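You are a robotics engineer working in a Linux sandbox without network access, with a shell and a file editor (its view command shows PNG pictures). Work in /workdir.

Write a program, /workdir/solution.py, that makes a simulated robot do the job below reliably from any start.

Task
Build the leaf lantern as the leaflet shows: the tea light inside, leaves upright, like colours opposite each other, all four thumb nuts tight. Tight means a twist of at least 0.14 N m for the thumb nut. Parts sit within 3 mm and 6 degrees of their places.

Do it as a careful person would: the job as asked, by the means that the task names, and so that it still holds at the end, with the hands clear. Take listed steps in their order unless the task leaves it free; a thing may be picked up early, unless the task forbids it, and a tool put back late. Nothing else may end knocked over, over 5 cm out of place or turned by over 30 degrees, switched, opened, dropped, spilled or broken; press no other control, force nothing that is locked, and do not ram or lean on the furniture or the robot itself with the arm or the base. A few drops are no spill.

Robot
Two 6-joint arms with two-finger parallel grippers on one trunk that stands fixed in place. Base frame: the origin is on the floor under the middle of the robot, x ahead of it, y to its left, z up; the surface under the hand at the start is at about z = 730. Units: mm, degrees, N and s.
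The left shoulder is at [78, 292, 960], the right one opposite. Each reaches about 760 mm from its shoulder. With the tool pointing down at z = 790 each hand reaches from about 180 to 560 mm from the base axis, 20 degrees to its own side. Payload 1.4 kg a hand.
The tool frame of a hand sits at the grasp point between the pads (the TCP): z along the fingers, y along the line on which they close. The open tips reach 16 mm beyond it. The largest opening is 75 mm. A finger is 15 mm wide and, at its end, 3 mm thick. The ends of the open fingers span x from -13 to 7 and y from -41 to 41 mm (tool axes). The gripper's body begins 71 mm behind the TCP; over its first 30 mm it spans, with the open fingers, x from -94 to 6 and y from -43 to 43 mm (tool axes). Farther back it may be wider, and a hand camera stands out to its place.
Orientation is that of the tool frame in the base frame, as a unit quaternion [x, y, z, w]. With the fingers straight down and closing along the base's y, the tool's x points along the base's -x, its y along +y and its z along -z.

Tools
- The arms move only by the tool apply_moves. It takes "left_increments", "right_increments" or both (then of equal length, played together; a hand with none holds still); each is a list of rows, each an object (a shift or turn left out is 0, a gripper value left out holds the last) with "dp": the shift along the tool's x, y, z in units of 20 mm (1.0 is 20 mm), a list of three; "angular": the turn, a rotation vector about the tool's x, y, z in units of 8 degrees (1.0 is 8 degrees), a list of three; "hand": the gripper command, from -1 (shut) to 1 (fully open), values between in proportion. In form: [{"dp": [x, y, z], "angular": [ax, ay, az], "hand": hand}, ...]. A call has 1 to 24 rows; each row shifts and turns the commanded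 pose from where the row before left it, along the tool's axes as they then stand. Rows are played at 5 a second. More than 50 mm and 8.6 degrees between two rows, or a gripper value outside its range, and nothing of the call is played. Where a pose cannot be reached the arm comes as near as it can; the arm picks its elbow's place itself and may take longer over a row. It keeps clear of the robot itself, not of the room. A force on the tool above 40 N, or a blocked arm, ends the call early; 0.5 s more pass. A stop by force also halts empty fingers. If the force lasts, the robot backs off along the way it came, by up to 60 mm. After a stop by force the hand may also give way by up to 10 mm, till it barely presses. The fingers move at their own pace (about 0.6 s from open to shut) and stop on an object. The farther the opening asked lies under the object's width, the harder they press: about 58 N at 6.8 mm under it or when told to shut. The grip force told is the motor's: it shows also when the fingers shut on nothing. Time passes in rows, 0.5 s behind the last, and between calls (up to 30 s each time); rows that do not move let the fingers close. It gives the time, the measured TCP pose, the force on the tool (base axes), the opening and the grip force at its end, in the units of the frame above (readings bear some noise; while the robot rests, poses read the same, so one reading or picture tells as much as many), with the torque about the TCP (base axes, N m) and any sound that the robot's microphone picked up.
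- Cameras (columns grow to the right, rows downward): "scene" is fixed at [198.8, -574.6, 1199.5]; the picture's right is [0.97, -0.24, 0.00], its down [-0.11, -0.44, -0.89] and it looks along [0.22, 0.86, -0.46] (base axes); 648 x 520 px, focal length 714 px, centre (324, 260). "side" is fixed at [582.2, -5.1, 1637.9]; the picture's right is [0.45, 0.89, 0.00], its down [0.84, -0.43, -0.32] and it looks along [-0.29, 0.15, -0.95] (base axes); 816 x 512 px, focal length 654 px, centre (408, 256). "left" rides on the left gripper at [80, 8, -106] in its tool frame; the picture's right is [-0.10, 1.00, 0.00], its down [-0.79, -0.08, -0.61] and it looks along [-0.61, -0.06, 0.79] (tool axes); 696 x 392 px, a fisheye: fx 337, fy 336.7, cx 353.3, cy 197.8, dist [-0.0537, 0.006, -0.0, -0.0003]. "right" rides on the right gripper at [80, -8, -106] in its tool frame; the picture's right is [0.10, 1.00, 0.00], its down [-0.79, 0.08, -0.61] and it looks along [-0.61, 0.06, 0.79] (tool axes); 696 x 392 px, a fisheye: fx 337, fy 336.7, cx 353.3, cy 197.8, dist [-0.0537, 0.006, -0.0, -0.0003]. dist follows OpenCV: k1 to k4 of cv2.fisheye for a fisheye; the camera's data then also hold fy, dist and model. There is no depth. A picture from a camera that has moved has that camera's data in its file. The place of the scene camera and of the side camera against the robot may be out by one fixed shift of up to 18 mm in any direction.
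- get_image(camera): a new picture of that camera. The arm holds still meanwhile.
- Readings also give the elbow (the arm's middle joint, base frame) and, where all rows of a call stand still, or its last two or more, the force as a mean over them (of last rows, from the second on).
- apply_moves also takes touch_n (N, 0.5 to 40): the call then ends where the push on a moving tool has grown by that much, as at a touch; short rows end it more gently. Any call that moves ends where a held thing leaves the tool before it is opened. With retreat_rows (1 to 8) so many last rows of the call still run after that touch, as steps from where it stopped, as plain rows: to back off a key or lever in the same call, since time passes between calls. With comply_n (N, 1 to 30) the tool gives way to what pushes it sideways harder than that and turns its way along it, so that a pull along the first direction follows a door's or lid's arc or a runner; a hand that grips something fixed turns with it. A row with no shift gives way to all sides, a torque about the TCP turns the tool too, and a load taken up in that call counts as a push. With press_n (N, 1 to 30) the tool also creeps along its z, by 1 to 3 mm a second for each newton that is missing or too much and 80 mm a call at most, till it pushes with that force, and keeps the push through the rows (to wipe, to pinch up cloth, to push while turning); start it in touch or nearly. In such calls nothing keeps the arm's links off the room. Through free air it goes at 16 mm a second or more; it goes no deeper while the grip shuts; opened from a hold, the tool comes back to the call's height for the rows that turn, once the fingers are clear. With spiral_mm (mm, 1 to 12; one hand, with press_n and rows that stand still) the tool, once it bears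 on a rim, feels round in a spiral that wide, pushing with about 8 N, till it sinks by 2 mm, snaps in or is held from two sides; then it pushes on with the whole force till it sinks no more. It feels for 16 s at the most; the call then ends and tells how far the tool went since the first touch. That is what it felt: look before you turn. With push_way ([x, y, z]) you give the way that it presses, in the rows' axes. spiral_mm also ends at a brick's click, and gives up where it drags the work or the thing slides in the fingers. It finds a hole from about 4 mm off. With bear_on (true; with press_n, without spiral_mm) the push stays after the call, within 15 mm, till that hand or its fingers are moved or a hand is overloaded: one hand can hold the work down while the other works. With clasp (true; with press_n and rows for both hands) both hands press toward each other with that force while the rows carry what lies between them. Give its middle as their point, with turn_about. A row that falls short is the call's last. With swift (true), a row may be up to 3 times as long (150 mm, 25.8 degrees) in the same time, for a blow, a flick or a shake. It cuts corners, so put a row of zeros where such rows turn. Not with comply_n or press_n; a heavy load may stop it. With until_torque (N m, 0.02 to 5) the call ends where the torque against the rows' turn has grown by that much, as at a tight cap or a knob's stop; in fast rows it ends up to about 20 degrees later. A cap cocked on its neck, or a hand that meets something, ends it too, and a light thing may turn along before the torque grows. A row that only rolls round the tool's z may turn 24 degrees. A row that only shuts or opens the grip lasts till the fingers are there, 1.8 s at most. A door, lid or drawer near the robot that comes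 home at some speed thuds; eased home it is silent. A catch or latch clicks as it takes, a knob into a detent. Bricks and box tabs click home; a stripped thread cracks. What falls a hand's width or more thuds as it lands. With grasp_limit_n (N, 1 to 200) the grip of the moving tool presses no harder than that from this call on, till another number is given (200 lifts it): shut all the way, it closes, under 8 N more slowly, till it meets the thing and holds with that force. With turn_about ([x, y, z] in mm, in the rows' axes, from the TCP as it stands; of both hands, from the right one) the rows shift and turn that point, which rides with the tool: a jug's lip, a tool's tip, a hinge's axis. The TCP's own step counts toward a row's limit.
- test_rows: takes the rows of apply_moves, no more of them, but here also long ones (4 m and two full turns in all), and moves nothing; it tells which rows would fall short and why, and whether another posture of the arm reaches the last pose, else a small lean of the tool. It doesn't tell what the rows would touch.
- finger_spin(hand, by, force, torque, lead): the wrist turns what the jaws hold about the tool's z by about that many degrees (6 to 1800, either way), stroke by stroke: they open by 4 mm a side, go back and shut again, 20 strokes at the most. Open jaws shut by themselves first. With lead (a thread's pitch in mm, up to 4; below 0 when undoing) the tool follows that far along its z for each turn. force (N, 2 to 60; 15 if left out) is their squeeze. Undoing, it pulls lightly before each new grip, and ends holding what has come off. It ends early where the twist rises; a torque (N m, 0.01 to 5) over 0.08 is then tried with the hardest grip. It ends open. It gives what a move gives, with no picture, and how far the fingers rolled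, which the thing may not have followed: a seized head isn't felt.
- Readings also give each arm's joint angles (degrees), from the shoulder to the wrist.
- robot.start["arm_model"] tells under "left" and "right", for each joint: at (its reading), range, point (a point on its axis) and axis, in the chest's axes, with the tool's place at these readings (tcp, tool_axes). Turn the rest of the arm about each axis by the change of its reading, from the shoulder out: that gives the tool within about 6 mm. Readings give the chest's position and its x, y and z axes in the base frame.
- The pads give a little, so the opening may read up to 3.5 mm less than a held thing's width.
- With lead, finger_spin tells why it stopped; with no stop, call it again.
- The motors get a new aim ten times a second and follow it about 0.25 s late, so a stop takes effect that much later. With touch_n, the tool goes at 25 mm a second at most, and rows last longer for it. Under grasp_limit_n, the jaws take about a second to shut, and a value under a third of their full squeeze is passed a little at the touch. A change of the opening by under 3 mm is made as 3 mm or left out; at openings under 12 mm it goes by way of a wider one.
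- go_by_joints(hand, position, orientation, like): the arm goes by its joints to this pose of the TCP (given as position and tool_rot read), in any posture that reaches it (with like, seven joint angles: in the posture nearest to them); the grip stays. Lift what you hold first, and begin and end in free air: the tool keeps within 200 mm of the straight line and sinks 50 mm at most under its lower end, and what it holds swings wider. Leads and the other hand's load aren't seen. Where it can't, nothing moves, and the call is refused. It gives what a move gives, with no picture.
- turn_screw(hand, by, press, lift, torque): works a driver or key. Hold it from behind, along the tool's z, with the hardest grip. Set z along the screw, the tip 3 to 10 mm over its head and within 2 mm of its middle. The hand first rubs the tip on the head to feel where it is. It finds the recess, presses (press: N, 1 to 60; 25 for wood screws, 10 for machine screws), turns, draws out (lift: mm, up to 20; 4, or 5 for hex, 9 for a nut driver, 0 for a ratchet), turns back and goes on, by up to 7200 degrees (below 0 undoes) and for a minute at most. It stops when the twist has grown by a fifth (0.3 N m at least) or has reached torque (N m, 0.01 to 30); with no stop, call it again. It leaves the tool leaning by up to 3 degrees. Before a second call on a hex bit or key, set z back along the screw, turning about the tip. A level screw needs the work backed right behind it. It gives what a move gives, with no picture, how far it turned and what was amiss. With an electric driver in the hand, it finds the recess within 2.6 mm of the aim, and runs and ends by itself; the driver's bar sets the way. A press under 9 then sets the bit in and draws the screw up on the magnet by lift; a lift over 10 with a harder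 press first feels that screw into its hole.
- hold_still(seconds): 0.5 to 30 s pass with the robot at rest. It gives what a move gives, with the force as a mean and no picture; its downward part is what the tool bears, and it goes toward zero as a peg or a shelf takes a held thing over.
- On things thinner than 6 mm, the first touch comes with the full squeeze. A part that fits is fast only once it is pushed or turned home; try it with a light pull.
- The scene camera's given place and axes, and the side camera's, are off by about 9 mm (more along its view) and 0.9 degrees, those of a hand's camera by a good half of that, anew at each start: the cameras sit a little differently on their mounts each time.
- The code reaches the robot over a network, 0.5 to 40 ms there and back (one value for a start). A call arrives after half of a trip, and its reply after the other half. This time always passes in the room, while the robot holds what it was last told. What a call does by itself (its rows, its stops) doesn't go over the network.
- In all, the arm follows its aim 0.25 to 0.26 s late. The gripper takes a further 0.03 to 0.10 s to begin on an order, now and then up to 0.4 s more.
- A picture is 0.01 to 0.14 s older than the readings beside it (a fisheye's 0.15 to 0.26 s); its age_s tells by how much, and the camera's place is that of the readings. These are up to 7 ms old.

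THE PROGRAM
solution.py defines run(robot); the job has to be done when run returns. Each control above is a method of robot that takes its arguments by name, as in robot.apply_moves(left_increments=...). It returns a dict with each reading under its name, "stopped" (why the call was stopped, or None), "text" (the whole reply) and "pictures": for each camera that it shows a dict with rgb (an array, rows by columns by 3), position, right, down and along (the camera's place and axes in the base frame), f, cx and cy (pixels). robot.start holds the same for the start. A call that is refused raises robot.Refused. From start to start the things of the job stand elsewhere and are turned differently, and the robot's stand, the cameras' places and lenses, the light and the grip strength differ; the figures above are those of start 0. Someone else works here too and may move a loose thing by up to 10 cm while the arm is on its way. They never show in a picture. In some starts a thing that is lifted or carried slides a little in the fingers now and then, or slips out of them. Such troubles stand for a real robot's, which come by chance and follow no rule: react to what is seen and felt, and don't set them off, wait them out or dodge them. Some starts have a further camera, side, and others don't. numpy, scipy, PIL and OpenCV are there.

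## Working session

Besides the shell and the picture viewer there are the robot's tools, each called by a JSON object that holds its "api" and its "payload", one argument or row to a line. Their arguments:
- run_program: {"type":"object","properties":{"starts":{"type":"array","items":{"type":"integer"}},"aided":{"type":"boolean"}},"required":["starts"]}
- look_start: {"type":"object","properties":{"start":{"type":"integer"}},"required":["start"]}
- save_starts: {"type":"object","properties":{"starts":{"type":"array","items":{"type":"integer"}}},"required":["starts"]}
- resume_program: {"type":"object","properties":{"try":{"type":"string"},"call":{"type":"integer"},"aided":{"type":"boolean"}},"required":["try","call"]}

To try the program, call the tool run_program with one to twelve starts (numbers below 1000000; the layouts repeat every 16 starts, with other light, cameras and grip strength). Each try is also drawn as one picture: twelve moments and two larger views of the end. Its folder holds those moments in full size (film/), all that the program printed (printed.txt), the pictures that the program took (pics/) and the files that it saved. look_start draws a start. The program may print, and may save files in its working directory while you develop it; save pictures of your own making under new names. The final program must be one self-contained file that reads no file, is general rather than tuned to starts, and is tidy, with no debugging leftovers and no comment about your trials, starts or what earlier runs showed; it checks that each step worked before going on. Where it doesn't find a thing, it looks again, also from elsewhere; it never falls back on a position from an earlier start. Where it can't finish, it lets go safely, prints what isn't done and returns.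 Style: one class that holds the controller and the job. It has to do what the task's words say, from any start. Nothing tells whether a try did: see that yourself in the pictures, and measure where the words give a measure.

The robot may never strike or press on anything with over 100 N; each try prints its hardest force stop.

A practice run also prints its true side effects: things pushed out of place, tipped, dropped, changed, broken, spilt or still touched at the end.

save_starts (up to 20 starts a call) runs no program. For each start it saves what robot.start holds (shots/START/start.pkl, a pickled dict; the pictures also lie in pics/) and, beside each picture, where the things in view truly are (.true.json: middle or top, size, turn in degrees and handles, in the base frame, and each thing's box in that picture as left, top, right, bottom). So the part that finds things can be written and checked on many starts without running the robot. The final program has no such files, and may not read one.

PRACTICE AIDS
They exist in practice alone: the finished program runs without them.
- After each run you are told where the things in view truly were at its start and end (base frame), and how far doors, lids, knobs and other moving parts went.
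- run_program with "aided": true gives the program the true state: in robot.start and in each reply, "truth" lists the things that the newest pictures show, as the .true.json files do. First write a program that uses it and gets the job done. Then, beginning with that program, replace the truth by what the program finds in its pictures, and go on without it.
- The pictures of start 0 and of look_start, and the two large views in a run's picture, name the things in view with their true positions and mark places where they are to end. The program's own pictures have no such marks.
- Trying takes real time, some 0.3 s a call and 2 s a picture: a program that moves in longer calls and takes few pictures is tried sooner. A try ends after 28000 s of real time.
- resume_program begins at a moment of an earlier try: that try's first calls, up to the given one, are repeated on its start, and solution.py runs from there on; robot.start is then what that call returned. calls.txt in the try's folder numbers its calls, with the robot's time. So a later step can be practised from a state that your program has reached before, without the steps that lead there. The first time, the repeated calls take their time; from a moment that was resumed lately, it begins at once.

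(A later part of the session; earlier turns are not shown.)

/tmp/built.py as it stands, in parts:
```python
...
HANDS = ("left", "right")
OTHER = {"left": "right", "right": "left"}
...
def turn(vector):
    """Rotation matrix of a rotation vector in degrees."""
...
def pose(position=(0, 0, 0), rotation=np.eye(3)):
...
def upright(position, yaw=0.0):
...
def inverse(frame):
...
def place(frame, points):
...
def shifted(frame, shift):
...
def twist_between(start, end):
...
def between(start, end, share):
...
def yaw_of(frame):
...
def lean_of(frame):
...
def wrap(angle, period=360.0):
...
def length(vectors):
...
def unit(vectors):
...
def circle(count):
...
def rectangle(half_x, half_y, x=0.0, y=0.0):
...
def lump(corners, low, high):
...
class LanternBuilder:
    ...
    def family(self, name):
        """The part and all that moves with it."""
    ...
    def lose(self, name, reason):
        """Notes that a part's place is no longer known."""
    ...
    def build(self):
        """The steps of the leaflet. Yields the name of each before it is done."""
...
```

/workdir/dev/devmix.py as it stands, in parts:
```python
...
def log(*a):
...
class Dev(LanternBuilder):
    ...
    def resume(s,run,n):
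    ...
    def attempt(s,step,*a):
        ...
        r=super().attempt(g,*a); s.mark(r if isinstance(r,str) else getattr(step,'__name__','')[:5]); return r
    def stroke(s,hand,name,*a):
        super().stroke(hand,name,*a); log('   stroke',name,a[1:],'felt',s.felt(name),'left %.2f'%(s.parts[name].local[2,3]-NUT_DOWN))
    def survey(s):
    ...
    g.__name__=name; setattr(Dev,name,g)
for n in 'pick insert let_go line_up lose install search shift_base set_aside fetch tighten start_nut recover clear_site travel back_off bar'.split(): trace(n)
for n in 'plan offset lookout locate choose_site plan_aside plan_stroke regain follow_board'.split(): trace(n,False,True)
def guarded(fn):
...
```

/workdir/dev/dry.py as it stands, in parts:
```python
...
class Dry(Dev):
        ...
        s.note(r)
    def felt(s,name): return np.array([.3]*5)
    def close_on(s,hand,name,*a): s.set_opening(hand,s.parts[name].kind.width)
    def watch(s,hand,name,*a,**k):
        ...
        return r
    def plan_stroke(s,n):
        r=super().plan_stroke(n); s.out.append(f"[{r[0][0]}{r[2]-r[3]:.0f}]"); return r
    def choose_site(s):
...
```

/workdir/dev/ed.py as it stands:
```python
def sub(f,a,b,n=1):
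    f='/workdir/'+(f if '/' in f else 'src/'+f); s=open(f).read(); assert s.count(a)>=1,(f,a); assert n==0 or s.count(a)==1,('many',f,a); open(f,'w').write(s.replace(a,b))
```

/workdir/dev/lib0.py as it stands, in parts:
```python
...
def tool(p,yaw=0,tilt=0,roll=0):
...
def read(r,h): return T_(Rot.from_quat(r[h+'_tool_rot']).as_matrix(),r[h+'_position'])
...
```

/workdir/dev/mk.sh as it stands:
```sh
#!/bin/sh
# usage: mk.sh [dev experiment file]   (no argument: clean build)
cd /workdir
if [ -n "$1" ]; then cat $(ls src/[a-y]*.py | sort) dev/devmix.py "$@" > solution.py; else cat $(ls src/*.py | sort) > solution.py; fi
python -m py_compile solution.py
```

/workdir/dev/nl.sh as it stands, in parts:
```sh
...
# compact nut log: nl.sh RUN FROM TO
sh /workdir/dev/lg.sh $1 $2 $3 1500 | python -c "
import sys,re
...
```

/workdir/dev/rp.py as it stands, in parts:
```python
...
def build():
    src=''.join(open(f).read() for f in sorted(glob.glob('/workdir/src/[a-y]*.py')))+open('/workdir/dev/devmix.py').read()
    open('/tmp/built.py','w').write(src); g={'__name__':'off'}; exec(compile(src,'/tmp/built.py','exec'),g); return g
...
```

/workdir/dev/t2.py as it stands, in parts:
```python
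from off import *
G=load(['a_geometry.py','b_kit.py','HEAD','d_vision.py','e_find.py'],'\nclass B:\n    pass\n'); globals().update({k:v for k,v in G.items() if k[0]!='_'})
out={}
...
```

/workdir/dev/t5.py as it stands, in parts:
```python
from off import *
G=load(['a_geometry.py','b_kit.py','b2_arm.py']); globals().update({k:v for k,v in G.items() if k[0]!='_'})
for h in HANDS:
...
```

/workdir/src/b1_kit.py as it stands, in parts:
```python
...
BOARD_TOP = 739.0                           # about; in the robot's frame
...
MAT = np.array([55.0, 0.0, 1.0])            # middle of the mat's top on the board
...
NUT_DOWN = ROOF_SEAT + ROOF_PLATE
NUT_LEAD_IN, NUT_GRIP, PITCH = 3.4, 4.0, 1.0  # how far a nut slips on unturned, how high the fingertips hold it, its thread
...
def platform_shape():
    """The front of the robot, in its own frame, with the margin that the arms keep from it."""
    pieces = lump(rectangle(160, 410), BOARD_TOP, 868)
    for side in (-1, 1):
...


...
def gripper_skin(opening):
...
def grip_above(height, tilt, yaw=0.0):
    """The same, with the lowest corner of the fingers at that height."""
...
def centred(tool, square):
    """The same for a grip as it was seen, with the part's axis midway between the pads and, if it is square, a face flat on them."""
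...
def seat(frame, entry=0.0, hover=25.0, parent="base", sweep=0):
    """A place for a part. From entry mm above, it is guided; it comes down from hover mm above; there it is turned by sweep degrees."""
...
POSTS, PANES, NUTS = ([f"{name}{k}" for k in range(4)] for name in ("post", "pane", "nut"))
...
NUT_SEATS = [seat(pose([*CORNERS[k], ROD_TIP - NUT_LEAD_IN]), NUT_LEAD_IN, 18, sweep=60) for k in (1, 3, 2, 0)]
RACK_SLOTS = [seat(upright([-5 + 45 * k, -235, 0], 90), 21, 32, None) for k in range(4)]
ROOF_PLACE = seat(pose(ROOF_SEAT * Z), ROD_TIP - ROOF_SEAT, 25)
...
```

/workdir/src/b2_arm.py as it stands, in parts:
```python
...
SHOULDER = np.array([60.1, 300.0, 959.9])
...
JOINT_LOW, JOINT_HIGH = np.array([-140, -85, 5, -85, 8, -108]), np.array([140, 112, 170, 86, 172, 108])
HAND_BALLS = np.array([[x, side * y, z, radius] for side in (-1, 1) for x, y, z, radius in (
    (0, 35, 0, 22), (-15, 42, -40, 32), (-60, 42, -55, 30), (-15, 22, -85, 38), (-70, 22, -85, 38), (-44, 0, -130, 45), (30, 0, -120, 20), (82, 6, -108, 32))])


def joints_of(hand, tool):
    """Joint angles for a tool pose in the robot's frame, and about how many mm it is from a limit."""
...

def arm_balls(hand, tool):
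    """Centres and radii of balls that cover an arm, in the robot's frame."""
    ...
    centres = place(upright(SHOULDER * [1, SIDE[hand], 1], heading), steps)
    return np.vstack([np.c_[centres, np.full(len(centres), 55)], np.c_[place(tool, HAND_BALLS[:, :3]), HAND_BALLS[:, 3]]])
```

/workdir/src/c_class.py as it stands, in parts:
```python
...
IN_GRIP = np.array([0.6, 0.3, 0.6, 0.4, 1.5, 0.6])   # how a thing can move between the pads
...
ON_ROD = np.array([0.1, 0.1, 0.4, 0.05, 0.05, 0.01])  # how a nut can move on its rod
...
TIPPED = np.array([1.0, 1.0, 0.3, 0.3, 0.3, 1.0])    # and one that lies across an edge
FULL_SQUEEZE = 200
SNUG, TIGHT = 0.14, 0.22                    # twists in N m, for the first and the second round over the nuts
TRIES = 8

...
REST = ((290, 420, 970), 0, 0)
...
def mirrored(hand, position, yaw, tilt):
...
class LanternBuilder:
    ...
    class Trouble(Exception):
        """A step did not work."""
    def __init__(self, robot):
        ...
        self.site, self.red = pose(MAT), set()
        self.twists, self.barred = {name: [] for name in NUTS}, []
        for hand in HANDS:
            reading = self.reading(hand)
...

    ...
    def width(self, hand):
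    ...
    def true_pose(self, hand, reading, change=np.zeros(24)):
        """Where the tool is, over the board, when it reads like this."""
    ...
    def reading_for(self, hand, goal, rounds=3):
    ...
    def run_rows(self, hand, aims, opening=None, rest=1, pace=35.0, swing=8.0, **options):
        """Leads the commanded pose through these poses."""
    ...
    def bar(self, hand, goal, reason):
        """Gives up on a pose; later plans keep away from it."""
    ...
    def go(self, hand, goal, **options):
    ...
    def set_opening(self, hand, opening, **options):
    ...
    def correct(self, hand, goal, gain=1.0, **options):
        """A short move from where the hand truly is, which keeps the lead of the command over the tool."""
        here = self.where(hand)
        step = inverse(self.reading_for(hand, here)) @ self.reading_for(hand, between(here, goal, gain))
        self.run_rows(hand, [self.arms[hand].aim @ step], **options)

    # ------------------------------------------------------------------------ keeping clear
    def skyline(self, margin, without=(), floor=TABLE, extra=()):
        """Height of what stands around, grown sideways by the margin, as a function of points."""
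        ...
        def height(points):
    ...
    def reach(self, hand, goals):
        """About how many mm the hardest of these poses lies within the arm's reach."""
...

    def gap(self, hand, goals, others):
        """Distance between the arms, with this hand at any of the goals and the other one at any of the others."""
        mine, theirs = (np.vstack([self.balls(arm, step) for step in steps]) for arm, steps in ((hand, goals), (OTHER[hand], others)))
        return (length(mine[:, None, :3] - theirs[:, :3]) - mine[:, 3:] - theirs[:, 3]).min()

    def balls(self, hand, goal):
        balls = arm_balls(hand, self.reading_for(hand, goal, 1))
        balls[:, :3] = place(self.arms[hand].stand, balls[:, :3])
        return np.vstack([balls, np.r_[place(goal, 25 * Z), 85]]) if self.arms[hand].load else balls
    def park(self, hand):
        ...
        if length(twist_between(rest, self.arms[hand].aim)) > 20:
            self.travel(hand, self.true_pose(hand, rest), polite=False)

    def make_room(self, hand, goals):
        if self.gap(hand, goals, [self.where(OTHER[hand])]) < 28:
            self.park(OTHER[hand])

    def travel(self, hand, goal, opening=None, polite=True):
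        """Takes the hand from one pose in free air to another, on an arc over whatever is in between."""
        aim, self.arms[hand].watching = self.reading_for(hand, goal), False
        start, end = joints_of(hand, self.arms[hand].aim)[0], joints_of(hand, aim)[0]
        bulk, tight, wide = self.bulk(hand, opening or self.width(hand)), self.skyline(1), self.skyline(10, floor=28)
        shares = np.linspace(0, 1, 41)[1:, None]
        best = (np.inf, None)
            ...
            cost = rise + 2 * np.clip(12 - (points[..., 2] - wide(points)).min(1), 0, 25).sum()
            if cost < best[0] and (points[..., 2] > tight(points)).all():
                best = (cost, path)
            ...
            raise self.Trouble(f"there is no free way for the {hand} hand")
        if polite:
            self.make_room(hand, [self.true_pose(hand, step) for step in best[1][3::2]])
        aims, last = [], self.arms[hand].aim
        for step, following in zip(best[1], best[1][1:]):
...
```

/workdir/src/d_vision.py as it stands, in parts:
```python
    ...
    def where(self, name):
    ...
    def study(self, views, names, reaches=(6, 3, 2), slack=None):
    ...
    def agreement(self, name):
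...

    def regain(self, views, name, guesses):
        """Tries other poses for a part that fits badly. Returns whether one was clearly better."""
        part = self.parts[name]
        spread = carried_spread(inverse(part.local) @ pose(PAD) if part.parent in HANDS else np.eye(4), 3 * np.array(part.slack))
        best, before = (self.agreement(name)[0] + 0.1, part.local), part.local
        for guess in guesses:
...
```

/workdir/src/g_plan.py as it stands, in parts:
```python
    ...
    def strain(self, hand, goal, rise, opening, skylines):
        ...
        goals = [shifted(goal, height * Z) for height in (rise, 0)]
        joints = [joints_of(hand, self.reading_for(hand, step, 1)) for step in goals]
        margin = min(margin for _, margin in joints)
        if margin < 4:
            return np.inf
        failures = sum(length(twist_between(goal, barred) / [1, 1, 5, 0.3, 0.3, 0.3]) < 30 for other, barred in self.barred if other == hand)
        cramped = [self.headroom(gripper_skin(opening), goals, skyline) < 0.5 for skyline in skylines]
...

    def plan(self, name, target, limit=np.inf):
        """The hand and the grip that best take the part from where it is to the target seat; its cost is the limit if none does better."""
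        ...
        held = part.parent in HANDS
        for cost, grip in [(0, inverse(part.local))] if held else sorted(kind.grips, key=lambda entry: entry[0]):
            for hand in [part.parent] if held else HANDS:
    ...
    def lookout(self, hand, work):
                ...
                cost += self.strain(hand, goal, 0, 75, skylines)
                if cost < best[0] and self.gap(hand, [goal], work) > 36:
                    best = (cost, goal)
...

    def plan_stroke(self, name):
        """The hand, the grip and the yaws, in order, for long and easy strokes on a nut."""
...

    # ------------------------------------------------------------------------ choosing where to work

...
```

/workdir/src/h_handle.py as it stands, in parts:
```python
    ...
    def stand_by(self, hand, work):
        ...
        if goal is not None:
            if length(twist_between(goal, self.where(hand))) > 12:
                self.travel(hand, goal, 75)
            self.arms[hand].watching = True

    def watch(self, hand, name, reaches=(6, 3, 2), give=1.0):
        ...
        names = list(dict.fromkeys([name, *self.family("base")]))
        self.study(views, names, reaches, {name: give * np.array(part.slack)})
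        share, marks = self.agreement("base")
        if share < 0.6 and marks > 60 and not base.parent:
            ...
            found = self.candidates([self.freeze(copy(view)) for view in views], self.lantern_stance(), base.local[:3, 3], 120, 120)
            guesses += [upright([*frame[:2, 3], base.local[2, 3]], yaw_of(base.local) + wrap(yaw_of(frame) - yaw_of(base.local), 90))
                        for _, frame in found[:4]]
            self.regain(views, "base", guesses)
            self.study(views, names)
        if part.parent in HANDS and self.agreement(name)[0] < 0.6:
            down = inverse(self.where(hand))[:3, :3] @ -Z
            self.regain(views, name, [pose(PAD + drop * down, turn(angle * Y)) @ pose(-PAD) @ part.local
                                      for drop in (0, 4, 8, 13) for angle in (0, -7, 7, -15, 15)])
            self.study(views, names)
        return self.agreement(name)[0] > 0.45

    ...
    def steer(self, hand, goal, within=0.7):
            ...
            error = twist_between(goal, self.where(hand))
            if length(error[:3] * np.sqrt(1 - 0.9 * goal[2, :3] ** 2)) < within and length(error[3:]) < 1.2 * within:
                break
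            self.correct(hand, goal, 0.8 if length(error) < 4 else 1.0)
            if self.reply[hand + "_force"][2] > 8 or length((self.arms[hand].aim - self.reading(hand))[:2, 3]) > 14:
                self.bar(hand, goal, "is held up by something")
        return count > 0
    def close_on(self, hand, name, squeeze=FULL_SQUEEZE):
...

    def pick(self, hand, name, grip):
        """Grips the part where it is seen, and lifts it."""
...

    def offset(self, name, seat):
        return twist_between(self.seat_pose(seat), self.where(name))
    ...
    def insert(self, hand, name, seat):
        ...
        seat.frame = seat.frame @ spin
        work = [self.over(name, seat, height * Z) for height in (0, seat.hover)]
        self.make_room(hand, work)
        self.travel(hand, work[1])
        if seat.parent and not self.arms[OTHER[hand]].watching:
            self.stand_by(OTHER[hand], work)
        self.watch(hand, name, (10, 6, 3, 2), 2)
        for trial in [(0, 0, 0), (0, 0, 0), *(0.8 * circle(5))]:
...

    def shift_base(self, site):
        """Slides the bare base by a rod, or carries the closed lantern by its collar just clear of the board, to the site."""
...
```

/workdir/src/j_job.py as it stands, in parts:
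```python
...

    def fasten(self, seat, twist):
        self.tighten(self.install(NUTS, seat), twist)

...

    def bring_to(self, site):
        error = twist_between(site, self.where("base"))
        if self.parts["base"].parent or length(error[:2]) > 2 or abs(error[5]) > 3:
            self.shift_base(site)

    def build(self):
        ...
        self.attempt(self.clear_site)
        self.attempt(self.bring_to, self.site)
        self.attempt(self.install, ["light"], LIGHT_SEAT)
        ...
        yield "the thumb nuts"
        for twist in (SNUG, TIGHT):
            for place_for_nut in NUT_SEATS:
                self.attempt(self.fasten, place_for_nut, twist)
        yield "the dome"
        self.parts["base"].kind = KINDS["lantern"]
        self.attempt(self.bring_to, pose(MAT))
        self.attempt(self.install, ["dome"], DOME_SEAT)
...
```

```bash
cd /workdir; cp -r src src_021; cat > /tmp/e1.py <<'E'
import sys; sys.path.insert(0,'/workdir/dev')
from ed import sub
# ---- arms
sub('b2_arm.py','''HAND_BALLS = np.array([[x, side * y, z, radius] for side in (-1, 1) for x, y, z, radius in (
    (0, 35, 0, 22), (-15, 42, -40, 32), (-60, 42, -55, 30), (-15, 22, -85, 38), (-70, 22, -85, 38), (-44, 0, -130, 45), (30, 0, -120, 20), (82, 6, -108, 32))])
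''','')
sub('b2_arm.py','def arm_balls(hand, tool):','def arm_balls(hand, tool, opening):')
sub('b2_arm.py','''    return np.vstack([np.c_[centres, np.full(len(centres), 55)], np.c_[place(tool, HAND_BALLS[:, :3]), HAND_BALLS[:, 3]]])
''','''    own = np.array([[x, side * y, z, radius] for side in (-1, 1) for x, y, z, radius in (
        (-3, opening / 2, 0, 19), (-15, opening / 2 + 5, -38, 30), (-60, opening / 2 + 5, -55, 30), (-15, 22, -85, 38), (-70, 22, -85, 38),
        (-44, 0, -130, 45), (30, 0, -120, 20), (82, 6, -108, 32))])
    return np.vstack([np.c_[centres, np.full(len(centres), 55)], np.c_[place(tool, own[:, :3]), own[:, 3]]])


def meets_robot(tool, opening):
    """Whether a hand at this pose, in the robot's frame, would come nearer to the trunk or a shoulder than the arms allow."""
    x, y, z = place(tool, gripper_skin(round(opening))).T
    return ((x < 169) & (z < 877) | (np.hypot(x - SHOULDER[0], np.abs(y) - SHOULDER[1]) < 75) & (z < 1030)).any()
''')
sub('b1_kit.py','''    """The front of the robot, in its own frame, with the margin that the arms keep from it."""
    pieces = lump(rectangle(160, 410), BOARD_TOP, 868)''','''    """The front of the robot, in its own frame."""
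    pieces = lump(rectangle(155, 410), BOARD_TOP, 863)''')
sub('c_class.py','''    def gap(self, hand, goals, others):
        """Distance between the arms, with this hand at any of the goals and the other one at any of the others."""
        mine, theirs = (np.vstack([self.balls(arm, step) for step in steps]) for arm, steps in ((hand, goals), (OTHER[hand], others)))
        return (length(mine[:, None, :3] - theirs[:, :3]) - mine[:, 3:] - theirs[:, 3]).min()

    def balls(self, hand, goal):
        balls = arm_balls(hand, self.reading_for(hand, goal, 1))
''','''    def gaps(self, hand, goals, others, openings=(75, 75)):
        """Distances between the arms, with this hand at each of the goals and the other one at each of the others."""
        mine = np.array([self.balls(hand, goal, openings[0]) for goal in goals])[:, None, :, None]
        theirs = np.array([self.balls(OTHER[hand], goal, openings[1]) for goal in others])[:, None]
        return np.array([(length(balls[..., :3] - theirs[..., :3]) - balls[..., 3] - theirs[..., 3]).min((1, 2)) for balls in mine])

    def balls(self, hand, goal, opening):
        balls = arm_balls(hand, self.reading_for(hand, goal, 1), opening)
''')
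sub('c_class.py','''self.travel(hand, self.true_pose(hand, rest), polite=False)

    def make_room(self, hand, goals):
        if self.gap(hand, goals, [self.where(OTHER[hand])]) < 28:
            self.park(OTHER[hand])

    def travel(self, hand, goal, opening=None, polite=True):
        """Takes the hand from one pose in free air to another, on an arc over whatever is in between."""
''','''self.travel(hand, self.true_pose(hand, rest), clearance=-np.inf)

    def make_room(self, hand, goals, opening=75, clearance=28):
        if self.gaps(hand, goals, [self.where(OTHER[hand])], (opening, self.width(OTHER[hand]))).min() < clearance:
            self.park(OTHER[hand])

    def travel(self, hand, goal, opening=None, clearance=28):
        """Takes the hand from one pose in free air to another, on an arc over whatever is in between.

        The other hand gives way first, if it would be passed with less than that clearance."""
        if length(twist_between(goal, self.where(hand))) < 12 and (opening is None or abs(opening - self.width(hand)) < 2):
            return
''')
sub('c_class.py','''        bulk, tight, wide = self.bulk(hand, opening or self.width(hand)), self.skyline(1), self.skyline(10, floor=28)
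''','''        span = self.width(hand) if opening is None else opening
        bulk, tight, wide = self.bulk(hand, span), self.skyline(1), self.skyline(10, floor=28)
''')
sub('c_class.py','''            if cost < best[0] and (points[..., 2] > tight(points)).all():''','''            if cost < best[0] and (points[..., 2] > tight(points)).all() and not any(meets_robot(step, span) for step in path[2:]):''')
sub('c_class.py','''        if polite:
            self.make_room(hand, [self.true_pose(hand, step) for step in best[1][3::2]])
''','''        self.make_room(hand, [self.true_pose(hand, step) for step in best[1][3::2]], span, clearance)
''')
sub('c_class.py','''        self.twists, self.barred = {name: [] for name in NUTS}, []
''','''        self.twists, self.turned, self.barred = {}, {}, []
''')
sub('c_class.py','''SNUG, TIGHT = 0.14, 0.22                    # twists in N m, for the first and the second round over the nuts
''','''TIGHT = 0.25                                # twist for the nuts in N m, with a margin for the friction in the joints
FREE_TURNS = 5.5                            # turns that a nut surely runs before it meets the roof
''')
# ---- planning
sub('g_plan.py','''        joints = [joints_of(hand, self.reading_for(hand, step, 1)) for step in goals]
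        margin = min(margin for _, margin in joints)
        if margin < 4:
            return np.inf
''','''        reading = self.reading_for(hand, goal, 1)
        joints = [joints_of(hand, shifted(reading, height * Z)) for height in (rise, 0)]
        margin = min(margin for _, margin in joints)
        if margin < 4 or meets_robot(reading, opening):
            return np.inf
''')
sub('g_plan.py','''if cost < best[0] and self.gap(hand, [goal], work) > 36:''','''if cost < best[0] and self.gaps(hand, [goal], work).min() > 36:''')
s=open('/workdir/src/g_plan.py').read()
a=s.index('    def plan_stroke'); b=s.index('    # ------------------------------------------------------------------------ choosing where')
s=s[:a]+'''    def plan_strokes(self, name):
        """How one hand can turn a nut in long and easy strokes while the other one's fingertips pin the lantern down by its roof.

        A stroke is a whole number of the nut's eight flats."""
        axis, skylines, best = self.rod_axis(name, NUT_DOWN + 1.5), self.skylines(name), SimpleNamespace(cost=np.inf)
        yaws = np.arange(0, 360, 15)
        for hand in HANDS:
            pins = [(tilt / 10 + self.strain(OTHER[hand], pin, 20, 0, skylines), pin)
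                    for spot in PIN_SPOTS if length(place(self.where("base"), spot) - axis[:3, 3]) > 100
                    for tilt in (10, 25, 40) for yaw in yaws[::2] for pin in [self.where("base") @ pose(spot) @ grip_above(0, tilt, yaw)]]
            pins = [(cost, shifted(pin, 2 * Z)) for cost, pin in pins if cost < np.inf] + [(40, self.true_pose(OTHER[hand], mirrored(OTHER[hand], *REST)))]
            for tilt in (0, 10, 20, 30):
                grip = grip_above(NUT_GRIP, tilt)
                goals = [axis @ upright([0, 0, 0], yaw) @ grip for yaw in yaws]
                gaps = self.gaps(hand, goals, [pin for _, pin in pins], (34, 0))
                strains = np.c_[[self.strain(hand, goal, 20, 34, skylines) for goal in goals]] + np.where(gaps < 12, np.inf, np.maximum(35 - gaps, 0) / 5)
                for flats in (1, 2, 3, 4):
                    costs = np.max([np.roll(strains, k, 0) for k in range(3 * flats + 1)], 0) + [cost for cost, _ in pins] + tilt / 10 + 30 / flats
                    first, choice = np.unravel_index(costs.argmin(), costs.shape)
                    if costs.min() < best.cost:
                        best = SimpleNamespace(cost=costs.min(), name=name, hand=hand, grip=grip, first=yaws[first], last=yaws[first] - 45 * flats,
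                                               pin=pins[choice][1] if choice < len(pins) - 1 else None)
        if best.cost == np.inf:
            raise self.Trouble("no hand can turn the thumb nut there")
        return best

'''+s[b:]
open('/workdir/src/g_plan.py','w').write(s)
sub('g_plan.py','''for cost, grip in [(0, inverse(part.local))] if held else sorted(kind.grips, key=lambda entry: entry[0]):''','''for cost, grip in [(0, inverse(part.local))] if held else sorted(grips or kind.grips, key=lambda entry: entry[0]):''')
sub('g_plan.py','def plan(self, name, target, limit=np.inf):','def plan(self, name, target, limit=np.inf, grips=None):')
sub('b1_kit.py','''RACK_SLOTS =''','''PIN_SPOTS = [turn(Z * yaw) @ [53, along, NUT_DOWN] for yaw in (0, 90, 180, 270) for along in (-20, 0, 20)]
RACK_SLOTS =''')
# ---- handling
sub('h_handle.py','''            if length(twist_between(goal, self.where(hand))) > 12:
                self.travel(hand, goal, 75)
''','''            self.travel(hand, goal, 75)
''')
sub('h_handle.py','''        work = [self.over(name, seat, height * Z) for height in (0, seat.hover)]
        self.make_room(hand, work)
        self.travel(hand, work[1])
        if seat.parent and not self.arms[OTHER[hand]].watching:
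            self.stand_by(OTHER[hand], work)
''','''        work = [self.over(name, seat, height * Z) for height in (0, seat.hover, seat.hover + 10)]
        above = work[2] if self.reach(hand, work[2:]) > 3 else work[1]
        self.make_room(hand, work)
        self.travel(hand, above)
        if seat.parent and not self.arms[OTHER[hand]].watching:
            self.stand_by(OTHER[hand], work)
            self.travel(hand, above)
''')
sub('h_handle.py','''            if length(error[:3] * np.sqrt(1 - 0.9 * goal[2, :3] ** 2)) < within and length(error[3:]) < 1.2 * within:
                break
''','''            if length(error[:3] * np.sqrt(1 - 0.9 * goal[2, :3] ** 2)) < within and length(error[3:]) < 1.2 * within:
                break
            if length((goal - self.where(hand))[:2, 3]) > 40:
                raise self.Trouble(f"the {hand} hand is far from its work")
''')
s=open('/workdir/src/h_handle.py').read()
a=s.index('    def shift_base')
s=s[:a]+'''    def drag_base(self, site):
        """Slides the bare base toward the site by the rod that lags most, until the base has swung too far round behind it."""
        base, target = self.parts["base"], seat(site, hover=30, parent=None)
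        way = unit((site - self.where("base"))[:3, 3] * [1, 1, 0])
        lags = [(cost + 25 - (place(site, 2 * tool[:3, 3]) - place(self.where("base"), 1.5 * tool[:3, 3]) - self.where("base")[:3, 3] * 0) @ way * 0
                 - ((site - self.where("base")) @ tool[:, 3])[:3] @ way / 3 + length((site - self.where("base"))[:2, 3]) / 3
                 - place(self.where("base"), tool[:3, 3]) @ way / 10 + self.where("base")[:3, 3] @ way / 10, tool) for cost, tool in base.kind.grips]
        plan = self.plan("base", target, grips=lags)
        if not plan.hand:
            raise self.Trouble("no hand can move the base")
        self.make_room(plan.hand, [plan.goal])
        self.reach_for(plan.hand, "base", plan.grip)
        self.close_on(plan.hand, "base")
        base.slack, goal, swung = TIPPED, self.where(plan.hand), abs(self.offset("base", target)[5])
        for _ in range(30):
            step = (site - base.local)[:3, 3] * [1, 1, 0]
            if length(step) < 4 or abs(self.offset("base", target)[5]) > max(9, swung + 3):
                break
            goal, before = shifted(goal, step * min(1, 14 / length(step))), self.where(plan.hand)
            self.correct(plan.hand, goal, pace=8)
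            base.local = shifted(base.local, (self.where(plan.hand) - before)[:3, 3] * [1, 1, 0])
            self.watch(plan.hand, "base", (14, 8, 4, 2), 4)
        self.let_go(plan.hand, "base", target)

    def carry_lantern(self, site):
        """Carries the closed lantern by its collar, just clear of the board, to the site."""
        base, target = self.parts["base"], seat(site, hover=30, parent=None)
        plan = self.plan("base", target)
        if not plan.hand:
            raise self.Trouble("no hand can move the lantern")
        self.make_room(plan.hand, [plan.goal])
        self.pick(plan.hand, "base", plan.grip)
        start = upright([*self.where("base")[:2, 3], 0], yaw_of(self.where("base")))
        count = int(length(twist_between(start, site)) / 40) + 1
        for step in range(count):
            frame = shifted(between(start, site, (step + 1) / count), base.kind.lift * Z)
            self.correct(plan.hand, frame @ inverse(base.local), pace=8, swing=3)
            self.watch(plan.hand, "base")
        self.line_up(plan.hand, "base", target, 4 * Z, 0.9)
        self.run_rows(plan.hand, [shifted(self.arms[plan.hand].aim, -9 * Z)], pace=3)
        self.let_go(plan.hand, "base", target)
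'''
a=s.index("        way = unit((site"); b=s.index('        plan = self.plan("base", target, grips')
s=s[:a]+'''        way = unit((site - base.local)[:3, 3] * [1, 1, 0])
        costs = np.array([cost - way @ (place(site, tool[:3, 3]) / 3 - place(base.local, tool[:3, 3]) / 4.5) for cost, tool in base.kind.grips])
        lags = [(cost, tool) for cost, (_, tool) in zip(costs - costs.min(), base.kind.grips)]
'''+s[b:]
a=s.index('    def pick('); b=s.index('    def offset(')
s=s[:a]+'''    def reach_for(self, hand, name, grip):
        """Brings the open fingers round the part by sight."""
        kind = self.parts[name].kind
        self.make_room(hand, [self.where(name) @ grip])
        self.travel(hand, shifted(self.where(name) @ grip, kind.rise * Z), kind.opening)
        for share, give, reaches in ((1, 3, (12, 6, 3, 2)), (0.45, 1, (6, 3, 2))):
            if share < 1:
                self.correct(hand, shifted(self.where(name) @ grip, share * kind.rise * Z))
            if not self.watch(hand, name, reaches, give):
                self.lose(name, "is not where it was")
        self.correct(hand, self.where(name) @ grip, pace=12)
        self.watch(hand, name)
        self.steer(hand, self.where(name) @ grip, 1.0)

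    def pick(self, hand, name, grip):
        """Grips the part where it is seen, and lifts it."""
        part, arm = self.parts[name], self.arms[hand]
        if arm.load == name:
            return
        self.reach_for(hand, name, grip)
        askew, taken = abs(grip[2, 1]) > 0.03, inverse(self.where(name)) @ self.where(hand)
        self.close_on(hand, name, 8 if askew else FULL_SQUEEZE)
        part.rest = None
        if not askew:
            self.watch(hand, name)
            taken = inverse(self.where(name)) @ self.where(hand)
        part.parent, part.local = hand, inverse(centred(taken, name in POSTS + PANES))
        part.slack, arm.load, arm.held_width = IN_GRIP, name, min(self.width(hand), part.kind.width)
        self.run_rows(hand, [shifted(arm.aim, part.kind.lift * Z)], pace=8 if askew else 15, rest=2)
        if askew:
            if self.width(hand) > part.kind.width + 1.5:
                self.run_rows(hand, [shifted(arm.aim, 12 * Z)], pace=8, rest=2)
            self.run_rows(hand, [], grasp_limit_n=FULL_SQUEEZE)
        self.watch(hand, name, give=2)

'''+s[b:]
open('/workdir/src/h_handle.py','w').write(s)
sub('h_handle.py','''        self.study(views, names, reaches, {name: give * np.array(part.slack)})
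''','''        before = part.local
        self.study(views, names, reaches, {name: give * np.array(part.slack)})
''')
sub('h_handle.py','''            guesses += [upright([*frame[:2, 3], base.local[2, 3]], yaw_of(base.local) + wrap(yaw_of(frame) - yaw_of(base.local), 90))
                        for _, frame in found[:4]]
            self.regain(views, "base", guesses)
            self.study(views, names)
''','''            guesses += [upright([*frame[:2, 3], base.local[2, 3]], yaw_of(base.local) + wrap(yaw_of(frame) - yaw_of(base.local), 90))
                        for _, frame in found[:4]]
            if self.regain(views, "base", guesses) and any(nut in names for nut in NUTS):
                self.regain(views, "base", [base.local @ upright([0, 0, 0], yaw) for yaw in (90, -90)], 0.03)
            self.study(views, names)
        if not part.parent and name != "base" and self.agreement(name)[0] < 0.6:
            if self.regain(views, name, [shifted(before, shift) for shift in [0, *(3 * circle(6)), *(7 * circle(8))]]):
                part.rest = None
            self.study(views, names)
''')
sub('d_vision.py','''    def regain(self, views, name, guesses):
        """Tries other poses for a part that fits badly. Returns whether one was clearly better."""''','''    def regain(self, views, name, guesses, gain=0.1):
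        """Tries other poses for a part that fits badly. Returns whether one was better by that much."""''')
sub('d_vision.py','self.agreement(name)[0] + 0.1, part.local)','self.agreement(name)[0] + gain, part.local)')
sub('j_job.py','''    def bring_to(self, site):
        error = twist_between(site, self.where("base"))
        if self.parts["base"].parent or length(error[:2]) > 2 or abs(error[5]) > 3:
            self.shift_base(site)
''','''    def bring_to(self, site, move, within):
        """Moves the base in that way until it is within so many mm and degrees of the site."""
        for _ in range(5):
            if self.parts["base"].parent or np.abs(twist_between(site, self.where("base"))).max() > within:
                move(site)
''')
sub('j_job.py','self.attempt(self.bring_to, self.site)','self.attempt(self.bring_to, self.site, self.drag_base, 11)')
sub('j_job.py','self.attempt(self.bring_to, pose(MAT))','self.attempt(self.bring_to, pose(MAT), self.carry_lantern, 2)')
sub('j_job.py','''        for twist in (SNUG, TIGHT):
            for place_for_nut in NUT_SEATS:
                self.attempt(self.fasten, place_for_nut, twist)
''','''        for place_for_nut in 2 * NUT_SEATS:
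            self.attempt(self.fasten, place_for_nut)
''')
sub('j_job.py','''    def fasten(self, seat, twist):
        self.tighten(self.install(NUTS, seat), twist)''','''    def fasten(self, seat):
        self.tighten(self.install(NUTS, seat))''')
E
python /tmp/e1.py; cat > src/i_nuts.py <<'E'

    # ------------------------------------------------------------------------ turning the nuts

    def rod_axis(self, name, height=None):
        """A frame on the rod that bears the nut, square with the base, at the nut's foot or at that height."""
        x, y, z = self.parts[name].local[:3, 3]
        return self.where("base") @ pose([50 * np.sign(x), 50 * np.sign(y), height or max(z, NUT_DOWN + 1.5)])

    def on_nut(self, plan, yaw):
        return self.rod_axis(plan.name) @ upright([0, 0, 0], yaw) @ plan.grip

    def round_rod(self, plan, first, last, step):
        """Aims that take the hand round the nut from the first yaw to the last."""
        return [self.reading_for(plan.hand, self.on_nut(plan, yaw)) for yaw in np.linspace(first, last, int(abs(last - first) / step) + 2)]

    def stroke(self, plan, first, last, press=2):
        """Turns the gripped nut, with the command press mm too low. Returns the twist beyond what is read while it runs free."""
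        part, twists = self.parts[plan.name], self.twists[plan.name]
        self.run_rows(plan.hand, [shifted(aim, -press * Z) for aim in self.round_rod(plan, first, last, 12)], rest=2, swing=12.4, swift=True)
        self.turned[plan.name] += (first - last) / 360
        part.local = pose([*part.local[:2, 3], max(part.local[2, 3] - PITCH * (first - last) / 360, NUT_DOWN)], part.local[:3, :3])
        twists.append(self.reply[plan.hand + "_torque"][2])
        return twists[-1] - np.median(twists)

    def take_nut(self, plan, look):
        """Closes the fingers on a nut that is on its rod."""
        if look:
            self.watch(plan.hand, plan.name, (8, 4, 2))
            if length(twist_between(self.on_nut(plan, plan.first), self.where(plan.hand))[:3]) > 6:
                self.correct(plan.hand, self.on_nut(plan, plan.first), pace=12)
                self.watch(plan.hand, plan.name)
        self.steer(plan.hand, self.on_nut(plan, plan.first), 1.4)
        self.set_opening(plan.hand, 0, grasp_limit_n=FULL_SQUEEZE)
        if abs(self.width(plan.hand) - self.parts[plan.name].kind.width) > 3:
            self.bar(plan.hand, self.on_nut(plan, plan.first), "has missed the thumb nut")

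    def leave_nut(self, plan, yaw):
        """Takes the push and the twist off the nut, and opens the fingers."""
        self.go(plan.hand, self.on_nut(plan, yaw + 2), rest=0)
        self.set_opening(plan.hand, self.arms[plan.hand].release)

    def start_nut(self, hand, name, seat):
        """Gives the nut that has just been set on its rod a first turn, and leaves it there."""
        part, yaw = self.parts[name], yaw_of(seat.frame)
        plan = SimpleNamespace(name=name, hand=hand, grip=inverse(part.local))
        part.parent, part.local, part.slack, self.arms[hand].load = "base", seat.frame, ON_ROD, None
        self.twists[name], self.turned[name] = [], 0.0
        self.stroke(plan, yaw, yaw - seat.sweep, 3)
        self.leave_nut(plan, yaw - seat.sweep)
        self.watch(hand, name)
        self.back_off(hand)

    def pin_down(self, hand, pin):
        """Presses the closed fingertips on the roof, so that the lantern does not turn with a nut."""
        spot, self.arms[hand].release = inverse(self.where("base")) @ pin, 0
        self.travel(hand, shifted(pin, 20 * Z), 0, clearance=4)
        self.watch(hand, "roof", (8, 4, 2))
        self.steer(hand, self.where("base") @ spot, 2.5)
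        self.run_rows(hand, [shifted(self.arms[hand].aim, -8 * Z)], pace=4)
        for _ in range(3):
            if self.reply[hand + "_force"][2] < 9:
                self.run_rows(hand, [shifted(self.arms[hand].aim, -3 * Z)])

    def wind_up(self, plan, press):
        """Turns on in small steps, feeling after each. Returns the yaw that is reached, and whether the nut is tight."""
        yaw, felt = plan.first, [0.0, 0.0, 0.0]
        while yaw > plan.last:
            step = min(11.25 if felt[-1] < 0.08 else 4.5, yaw - plan.last)
            felt.append(self.stroke(plan, yaw, yaw - step, press))
            yaw -= step
            if felt[-1] > TIGHT and felt[-2] > 0.6 * TIGHT or min(felt[-3:]) > 0.8 * TIGHT:
                return yaw, True
        return yaw, False

    def tighten(self, name):
        """Runs a nut down its rod, stroke by stroke, until it is tight."""
        plan = self.plan_strokes(name)
        hand, helper, pinned, felt = plan.hand, OTHER[plan.hand], plan.pin is not None, 0.0
        self.arms[hand].release, self.arms[helper].watching = 34, False
        above = shifted(self.on_nut(plan, plan.first), 25 * Z)
        self.travel(hand, above, 34)
        if pinned:
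            self.pin_down(helper, plan.pin)
            self.travel(hand, above, 34, clearance=-np.inf)
        else:
            self.park(helper)
        for count in range(int(9 * 360 / (plan.first - plan.last))):
            self.take_nut(plan, count % 3 == 0 or not pinned)
            if self.turned[name] + (plan.first - plan.last) / 360 < FREE_TURNS and felt < 0.15:
                yaw, done, felt = plan.last, False, self.stroke(plan, plan.first, plan.last)
            else:
                (yaw, done), felt = self.wind_up(plan, 2 if pinned else 11), 0.0
            self.leave_nut(plan, yaw)
            if done:
                for arm in (hand, helper):
                    self.back_off(arm)
                self.watch(hand, name)
                return
            self.run_rows(hand, self.round_rod(plan, yaw, plan.first, 14), swing=15, swift=True)
        raise self.Trouble("the thumb nut does not come tight")
E
python - <<'E'
import sys; sys.path.insert(0,'/workdir/dev')
from ed import sub
sub('dev/devmix.py','''    def stroke(s,hand,name,*a):
        super().stroke(hand,name,*a); log('   stroke',name,a[1:],'felt',s.felt(name),'left %.2f'%(s.parts[name].local[2,3]-NUT_DOWN))''','''    def stroke(s,plan,*a):
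        r=super().stroke(plan,*a); log('   stroke',plan.name,tuple(map(float,a)),'felt [%.2f]'%r,'left %.2f/%.2f'%(s.parts[plan.name].local[2,3]-NUT_DOWN,s.turned[plan.name])); return r''')
sub('dev/devmix.py','search shift_base','search drag_base carry_lantern pin_down')
sub('dev/devmix.py','plan_stroke ','plan_strokes ')
sub('dev/dry.py','''    def plan_stroke(s,n):
        r=super().plan_stroke(n); s.out.append(f"[{r[0][0]}{r[2]-r[3]:.0f}]"); return r''','''    def plan_strokes(s,n):
        r=super().plan_strokes(n); s.out.append(f"[{r.hand[0]}{r.first-r.last:.0f} "+('NOPIN' if r.pin is None else f"pin{lean_of(r.pin@np.diag([-1,1,-1,1])):.0f}")+f" c{r.cost:.0f}]"); return r
    def stroke(s,plan,*a):
        super().stroke(plan,*a); return .3*(s.turned[plan.name]>1)
    def take_nut(s,plan,look): s.go(plan.hand,s.on_nut(plan,plan.first))
    def drag_base(s,site): s.out.append('drag'); super().drag_base(site)''')
sub('dev/dry.py','''    def felt(s,name): return np.array([.3]*5)
''','')
E
cd dev; (python dry.py 0 2 4 6 8 10 > /tmp/d1.txt 2>&1 & python dry.py 3 5 9 11 12 14 > /tmp/d2.txt 2>&1; wait); cat /tmp/d1.txt /tmp/d2.txt
```

```text
0 [350. 122.] 63s site[395.  20.] board[  45. -102.] drag ASIDE light:r0 light:r25 post3:l30 post1:l20 post0:l20 post2:l20 pane0:r30 pane1:l20 pane2:r15 pane3:r15 roof:l20 nut0:r10 [r90 pin40 c25] nut2:l10 [l180 pin40 c22] nut3:l40 [l90 pin40 c25] nut1:r15 [r180 pin40 c22] [r90 pin40 c25] [l180 pin40 c22] [l90 pin40 c25] [r180 pin40 c22] base:l20 dome:l15
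2 [450. -28.] 60s site[375. -40.] board[-75. -12.] light:r25 ASIDE nut1:l10 ASIDE nut2:r10 ASIDE nut3:r10 drag post3:l40 post2:l20 post1:l20 post0:l20 pane0:r15 pane1:r15 pane2:r15 pane3:r15 roof:l20 nut2:r10 [r90 pin40 c26] nut0:l10 [l180 pin40 c23] nut1:l10 [l90 pin40 c26] nut3:r0 [r180 pin40 c23] [r90 pin40 c26] [l180 pin40 c23] [l90 pin40 c26] [r180 pin40 c23] base:r30 dome:r30
4 [400. -28.] 45s site[455. -28.] board[55.  0.] light:r25 (blind) post0:r25 post3:l30 post2:l30 post1:l20 pane3:r45 pane2:r30 pane1:r15 pane0:r15 roof:l20 nut3:r20 [r90 pin40 c28] nut2:r10 [l135 pin40 c24] nut1:l40 [l90 pin40 c28] nut0:r40 [r135 pin40 c24] [r90 pin40 c28] [l135 pin40 c24] [l90 pin40 c28] [r135 pin40 c24] dome:r20
6 [350. -28.] 48s site[405. -28.] board[55.  0.] ASIDE light:l30 light:l25 post0:r20 post3:l20 post2:l20 post1:l20 pane0:r25 pane1:r20 pane2:r15 pane3:r15 roof:l20 nut1:r10 [r90 pin40 c26] nut3:r10 [l180 pin40 c23] nut0:l40 [l90 pin40 c27] nut2:r0 [r180 pin40 c22] [r90 pin40 c26] [l180 pin40 c23] [l90 pin40 c27] [r180 pin40 c22] dome:r10
8 [450.  22.] 55s site[375. -40.] board[-75. -62.] light:r30 ASIDE nut0:l10 ASIDE nut2:r10 drag post2:l40 post3:l20 post1:l20 post0:l20 pane0:r15 pane1:r15 pane2:r15 pane3:r20 roof:l20 nut2:r0 [r90 pin40 c26] nut1:l10 [l180 pin40 c23] nut0:l10 [l90 pin40 c26] nut3:l10 [r180 pin40 c23] [r90 pin40 c26] [l180 pin40 c23] [l90 pin40 c26] [r180 pin40 c23] base:r30 dome:r30
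10 [450. 122.] 60s site[375.  20.] board[ -75. -102.] light:l25 ASIDE nut0:l10 ASIDE nut2:l10 ASIDE nut3:r10 drag post1:l25 post0:l20 post2:l20 post3:l20 pane0:r25 pane1:r25 pane2:r20 pane3:r50 roof:l20 nut3:r10 [r135 pin40 c25] nut0:l10 [l180 pin40 c22] nut1:l10 [l90 pin40 c25] nut2:l0 [r180 pin40 c22] [r135 pin40 c25] [l180 pin40 c22] [l90 pin40 c25] [r180 pin40 c22] base:l20 dome:r40
3 [400.  22.] 61s site[395. -40.] board[ -5. -62.] light:r25 ASIDE nut1:r10 drag post2:l40 post3:l20 post1:l20 post0:l20 pane0:r20 pane1:r15 pane2:r15 pane3:r15 roof:l20 nut1:r10 [r90 pin40 c26] nut0:l10 [l180 pin40 c23] ASIDE nut3:r15 nut3:r20 [l90 pin40 c27] nut2:r15 [r180 pin40 c23] [r90 pin40 c26] [l180 pin40 c23] [l90 pin40 c27] [r180 pin40 c23] base:r20 dome:r20
5 [500.  22.] 56s site[415. -40.] board[-85. -62.] ASIDE nut1:r10 ASIDE nut2:l10 ASIDE nut3:l10 ASIDE dome:r10 drag light:r25 post2:l45 post3:l25 post1:l25 post0:l20 pane0:r25 pane1:r20 pane2:r30 pane3:r23r-17 roof:l20 (blind) nut2:r20 [r90 pin40 c26] nut3:l10 [l180 pin40 c24] nut0:l20 [l90 pin40 c27] (blind) nut1:r0 [r180 pin40 c23] [r90 pin40 c26] [l180 pin40 c24] [l90 pin40 c27] [r180 pin40 c23] base:r40 dome:r40
9 [400.  72.] 49s site[415. -40.] board[  15. -112.] light:l30 ASIDE nut1:r10 drag post2:l45 post1:l25 post0:l25 post3:l20 pane0:r25 pane1:r20 pane2:r15 pane3:r15 roof:l20 nut1:r10 [r90 pin40 c26] nut2:l10 [l180 pin40 c24] nut0:l20 [l90 pin40 c27] (blind) nut3:r10 [r180 pin40 c23] [r90 pin40 c26] [l180 pin40 c24] [l90 pin40 c27] [r180 pin40 c23] base:l20 dome:r30
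11 [500. -78.] 49s site[415. -40.] board[-85.  38.] light:r25 ASIDE nut0:l40 ASIDE nut1:r10 ASIDE nut3:r10 drag post0:r30 post3:l25 post2:l25 post1:l20 pane1:r25 pane0:r20 pane3:r21r15 pane2:r17r7 roof:l30 nut2:r10 [r90 pin40 c26] nut0:l10 [l180 pin40 c24] nut3:r20 [l90 pin40 c27] nut1:r10 [r180 pin40 c23] [r90 pin40 c26] [l180 pin40 c24] [l90 pin40 c27] [r180 pin40 c23] base:r30 dome:r30
12 [500. -28.] 52s site[415. -40.] board[-85. -12.] light:r30 ASIDE nut0:l10 ASIDE nut1:l10 ASIDE nut2:l10 ASIDE nut3:r10 drag post3:l45 post2:l25 post1:l25 post0:l20 pane0:r25 pane1:r20 pane2:r17r-7 pane3:r21r-15 roof:l30 nut3:r10 [r90 pin40 c26] nut2:l10 [l180 pin40 c24] nut1:l20 [l90 pin40 c27] (blind) nut0:r10 [r180 pin40 c23] [r90 pin40 c26] [l180 pin40 c24] [l90 pin40 c27] [r180 pin40 c23] base:r30 dome:r40
14 [350.  22.] 59s site[395. -40.] board[ 45. -62.] light:l25 drag (blind) post0:r25 post2:l20 post3:l20 post1:l20 pane0:r20 pane1:r15 pane2:r15 pane3:r15 roof:l20 nut2:r10 [r90 pin40 c26] nut0:l10 [l180 pin40 c24] ASIDE nut3:r15 nut3:r20 [l90 pin40 c27] (blind) nut1:r15 [r180 pin40 c23] [r90 pin40 c26] [l180 pin40 c24] [l90 pin40 c27] [r180 pin40 c23] base:r20 dome:r20
```

```bash
cd /workdir; python - <<'E'
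import sys; sys.path.insert(0,'/workdir/dev')
from ed import sub
sub('h_handle.py','''            if length((goal - self.where(hand))[:2, 3]) > 40:
                raise self.Trouble(f"the {hand} hand is far from its work")
''','')
sub('c_class.py','''        here = self.where(hand)
        step = inverse''','''        here = self.where(hand)
        if length((goal - here)[:2, 3]) > 65:
            raise self.Trouble(f"the {hand} hand is far from its work")
        step = inverse''')
sub('i_nuts.py','''        self.travel(hand, shifted(pin, 20 * Z), 0, clearance=4)
        self.watch''','''        self.watch''')
sub('i_nuts.py','''            self.pin_down(helper, plan.pin)
            self.travel(hand, above, 34, clearance=-np.inf)
''','''            self.travel(helper, shifted(plan.pin, 20 * Z), 0, clearance=4)
            self.travel(hand, above, 34, clearance=4)
            self.pin_down(helper, plan.pin)
''')
open('/workdir/dev/devmix.py','a').write('''
def resumed(run_,n,until=None):
    """continues the job from a mark"""
    @guarded
    def run(s):
        s.resume(run_,n); vars(s).setdefault('turned',{})
        s.survey=lambda:None
        if s.robot.n>0 and any(k in s.family('base') for k in POSTS):
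            s.clear_site=lambda:None; s.drag_base=lambda site:None
        if length(s.site-pose(MAT)).max()>1e-6: s.choose_site=lambda:s.site
        for step in s.build():
            if step==until: break
    return run
''')
E
echo 'run=resumed("021_start17",524)' > dev/x10.py; sh dev/mk.sh dev/x10.py
```

```text
(no output)
```

{"api": "resume_program", "payload": {
  "try": "021_start17",
  "call": 524
}}

```text
start 17: the program ran to its end; ended at 491 s after 0 calls; force stops 0; side effects: none; picture: runs/023_start17/film.png
truly, at the start (base frame, mm): battery tea light middle [380.0, -340.0, 755.0], turned -19.0 degrees; grooved post middle [400.0, 287.0, 789.0], turned -90.0 degrees; lantern pane middle [443.0, -263.0, 788.0], turned -90.0 degrees; grooved post middle [400.0, 232.0, 789.0], turned -90.0 degrees; lantern pane middle [533.0, -263.0, 788.0], turned -90.0 degrees; grooved post middle [400.0, 177.0, 789.0], turned -90.0 degrees; lantern pane middle [578.0, -263.0, 788.0], turned -90.0 degrees; grooved post middle [400.0, 122.0, 789.0], turned -90.0 degrees; lantern pane middle [488.0, -263.0, 788.0], turned -90.0 degrees; lantern roof middle [512.0, 176.0, 749.0], turned -14.0 degrees; lantern dome middle [302.0, -321.0, 757.0], turned 83.0 degrees; thumb nut middle [341.0, 77.0, 746.0], turned -170.0 degrees; thumb nut middle [342.0, -53.0, 746.0], turned -168.0 degrees; thumb nut middle [403.0, 2.0, 746.0], turned -112.0 degrees; thumb nut middle [393.0, -56.0, 746.0], turned 22.0 degrees; lantern work board middle [450.0, -28.0, 745.0], turned -90.0 degrees
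truly, at the end (base frame, mm): battery tea light middle [397.0, -62.0, 768.0], turned -7.0 degrees; grooved post middle [461.0, -37.0, 802.0], turned -114.0 degrees; lantern pane middle [441.0, -82.0, 801.0], turned -114.0 degrees; grooved post middle [330.0, -88.0, 800.0], turned -114.0 degrees; lantern pane middle [376.0, -107.0, 800.0], turned 156.0 degrees; grooved post middle [370.0, 3.0, 801.0], turned -113.0 degrees; lantern pane middle [350.0, -42.0, 799.0], turned -114.0 degrees; grooved post middle [421.0, -128.0, 801.0], turned -24.0 degrees; lantern pane middle [415.0, -17.0, 800.0], turned 156.0 degrees; lantern roof middle [396.0, -62.0, 862.0], turned -24.0 degrees; lantern dome middle [302.0, -321.0, 757.0], turned 83.0 degrees; thumb nut middle [341.0, 77.0, 746.0], turned -170.0 degrees; thumb nut middle [315.0, -140.0, 746.0], turned 177.0 degrees; thumb nut middle [296.0, 100.0, 746.0], turned -98.0 degrees; thumb nut middle [410.0, -172.0, 746.0], turned -7.0 degrees; lantern base middle [396.0, -62.0, 803.0], turned -114.0 degrees
EXC 524 AttributeError("Can't get local object 'resumed.<locals>.run.<locals>.<lambda>'")
1 s real, 1 cpu
```

```bash
cd /workdir; python - <<'E'
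import sys; sys.path.insert(0,'/workdir/dev')
from ed import sub
sub('dev/devmix.py','s.survey=lambda:None','Dev.survey=lambda s:None')
sub('dev/devmix.py','s.clear_site=lambda:None; s.drag_base=lambda site:None','Dev.clear_site=lambda s:None; Dev.drag_base=lambda s,site:None; Dev.choose_site=lambda s:s.site')
sub('dev/devmix.py','s.choose_site=lambda:s.site','Dev.choose_site=lambda s:s.site')
E
sh dev/mk.sh dev/x10.py
```

```text
(no output)
```

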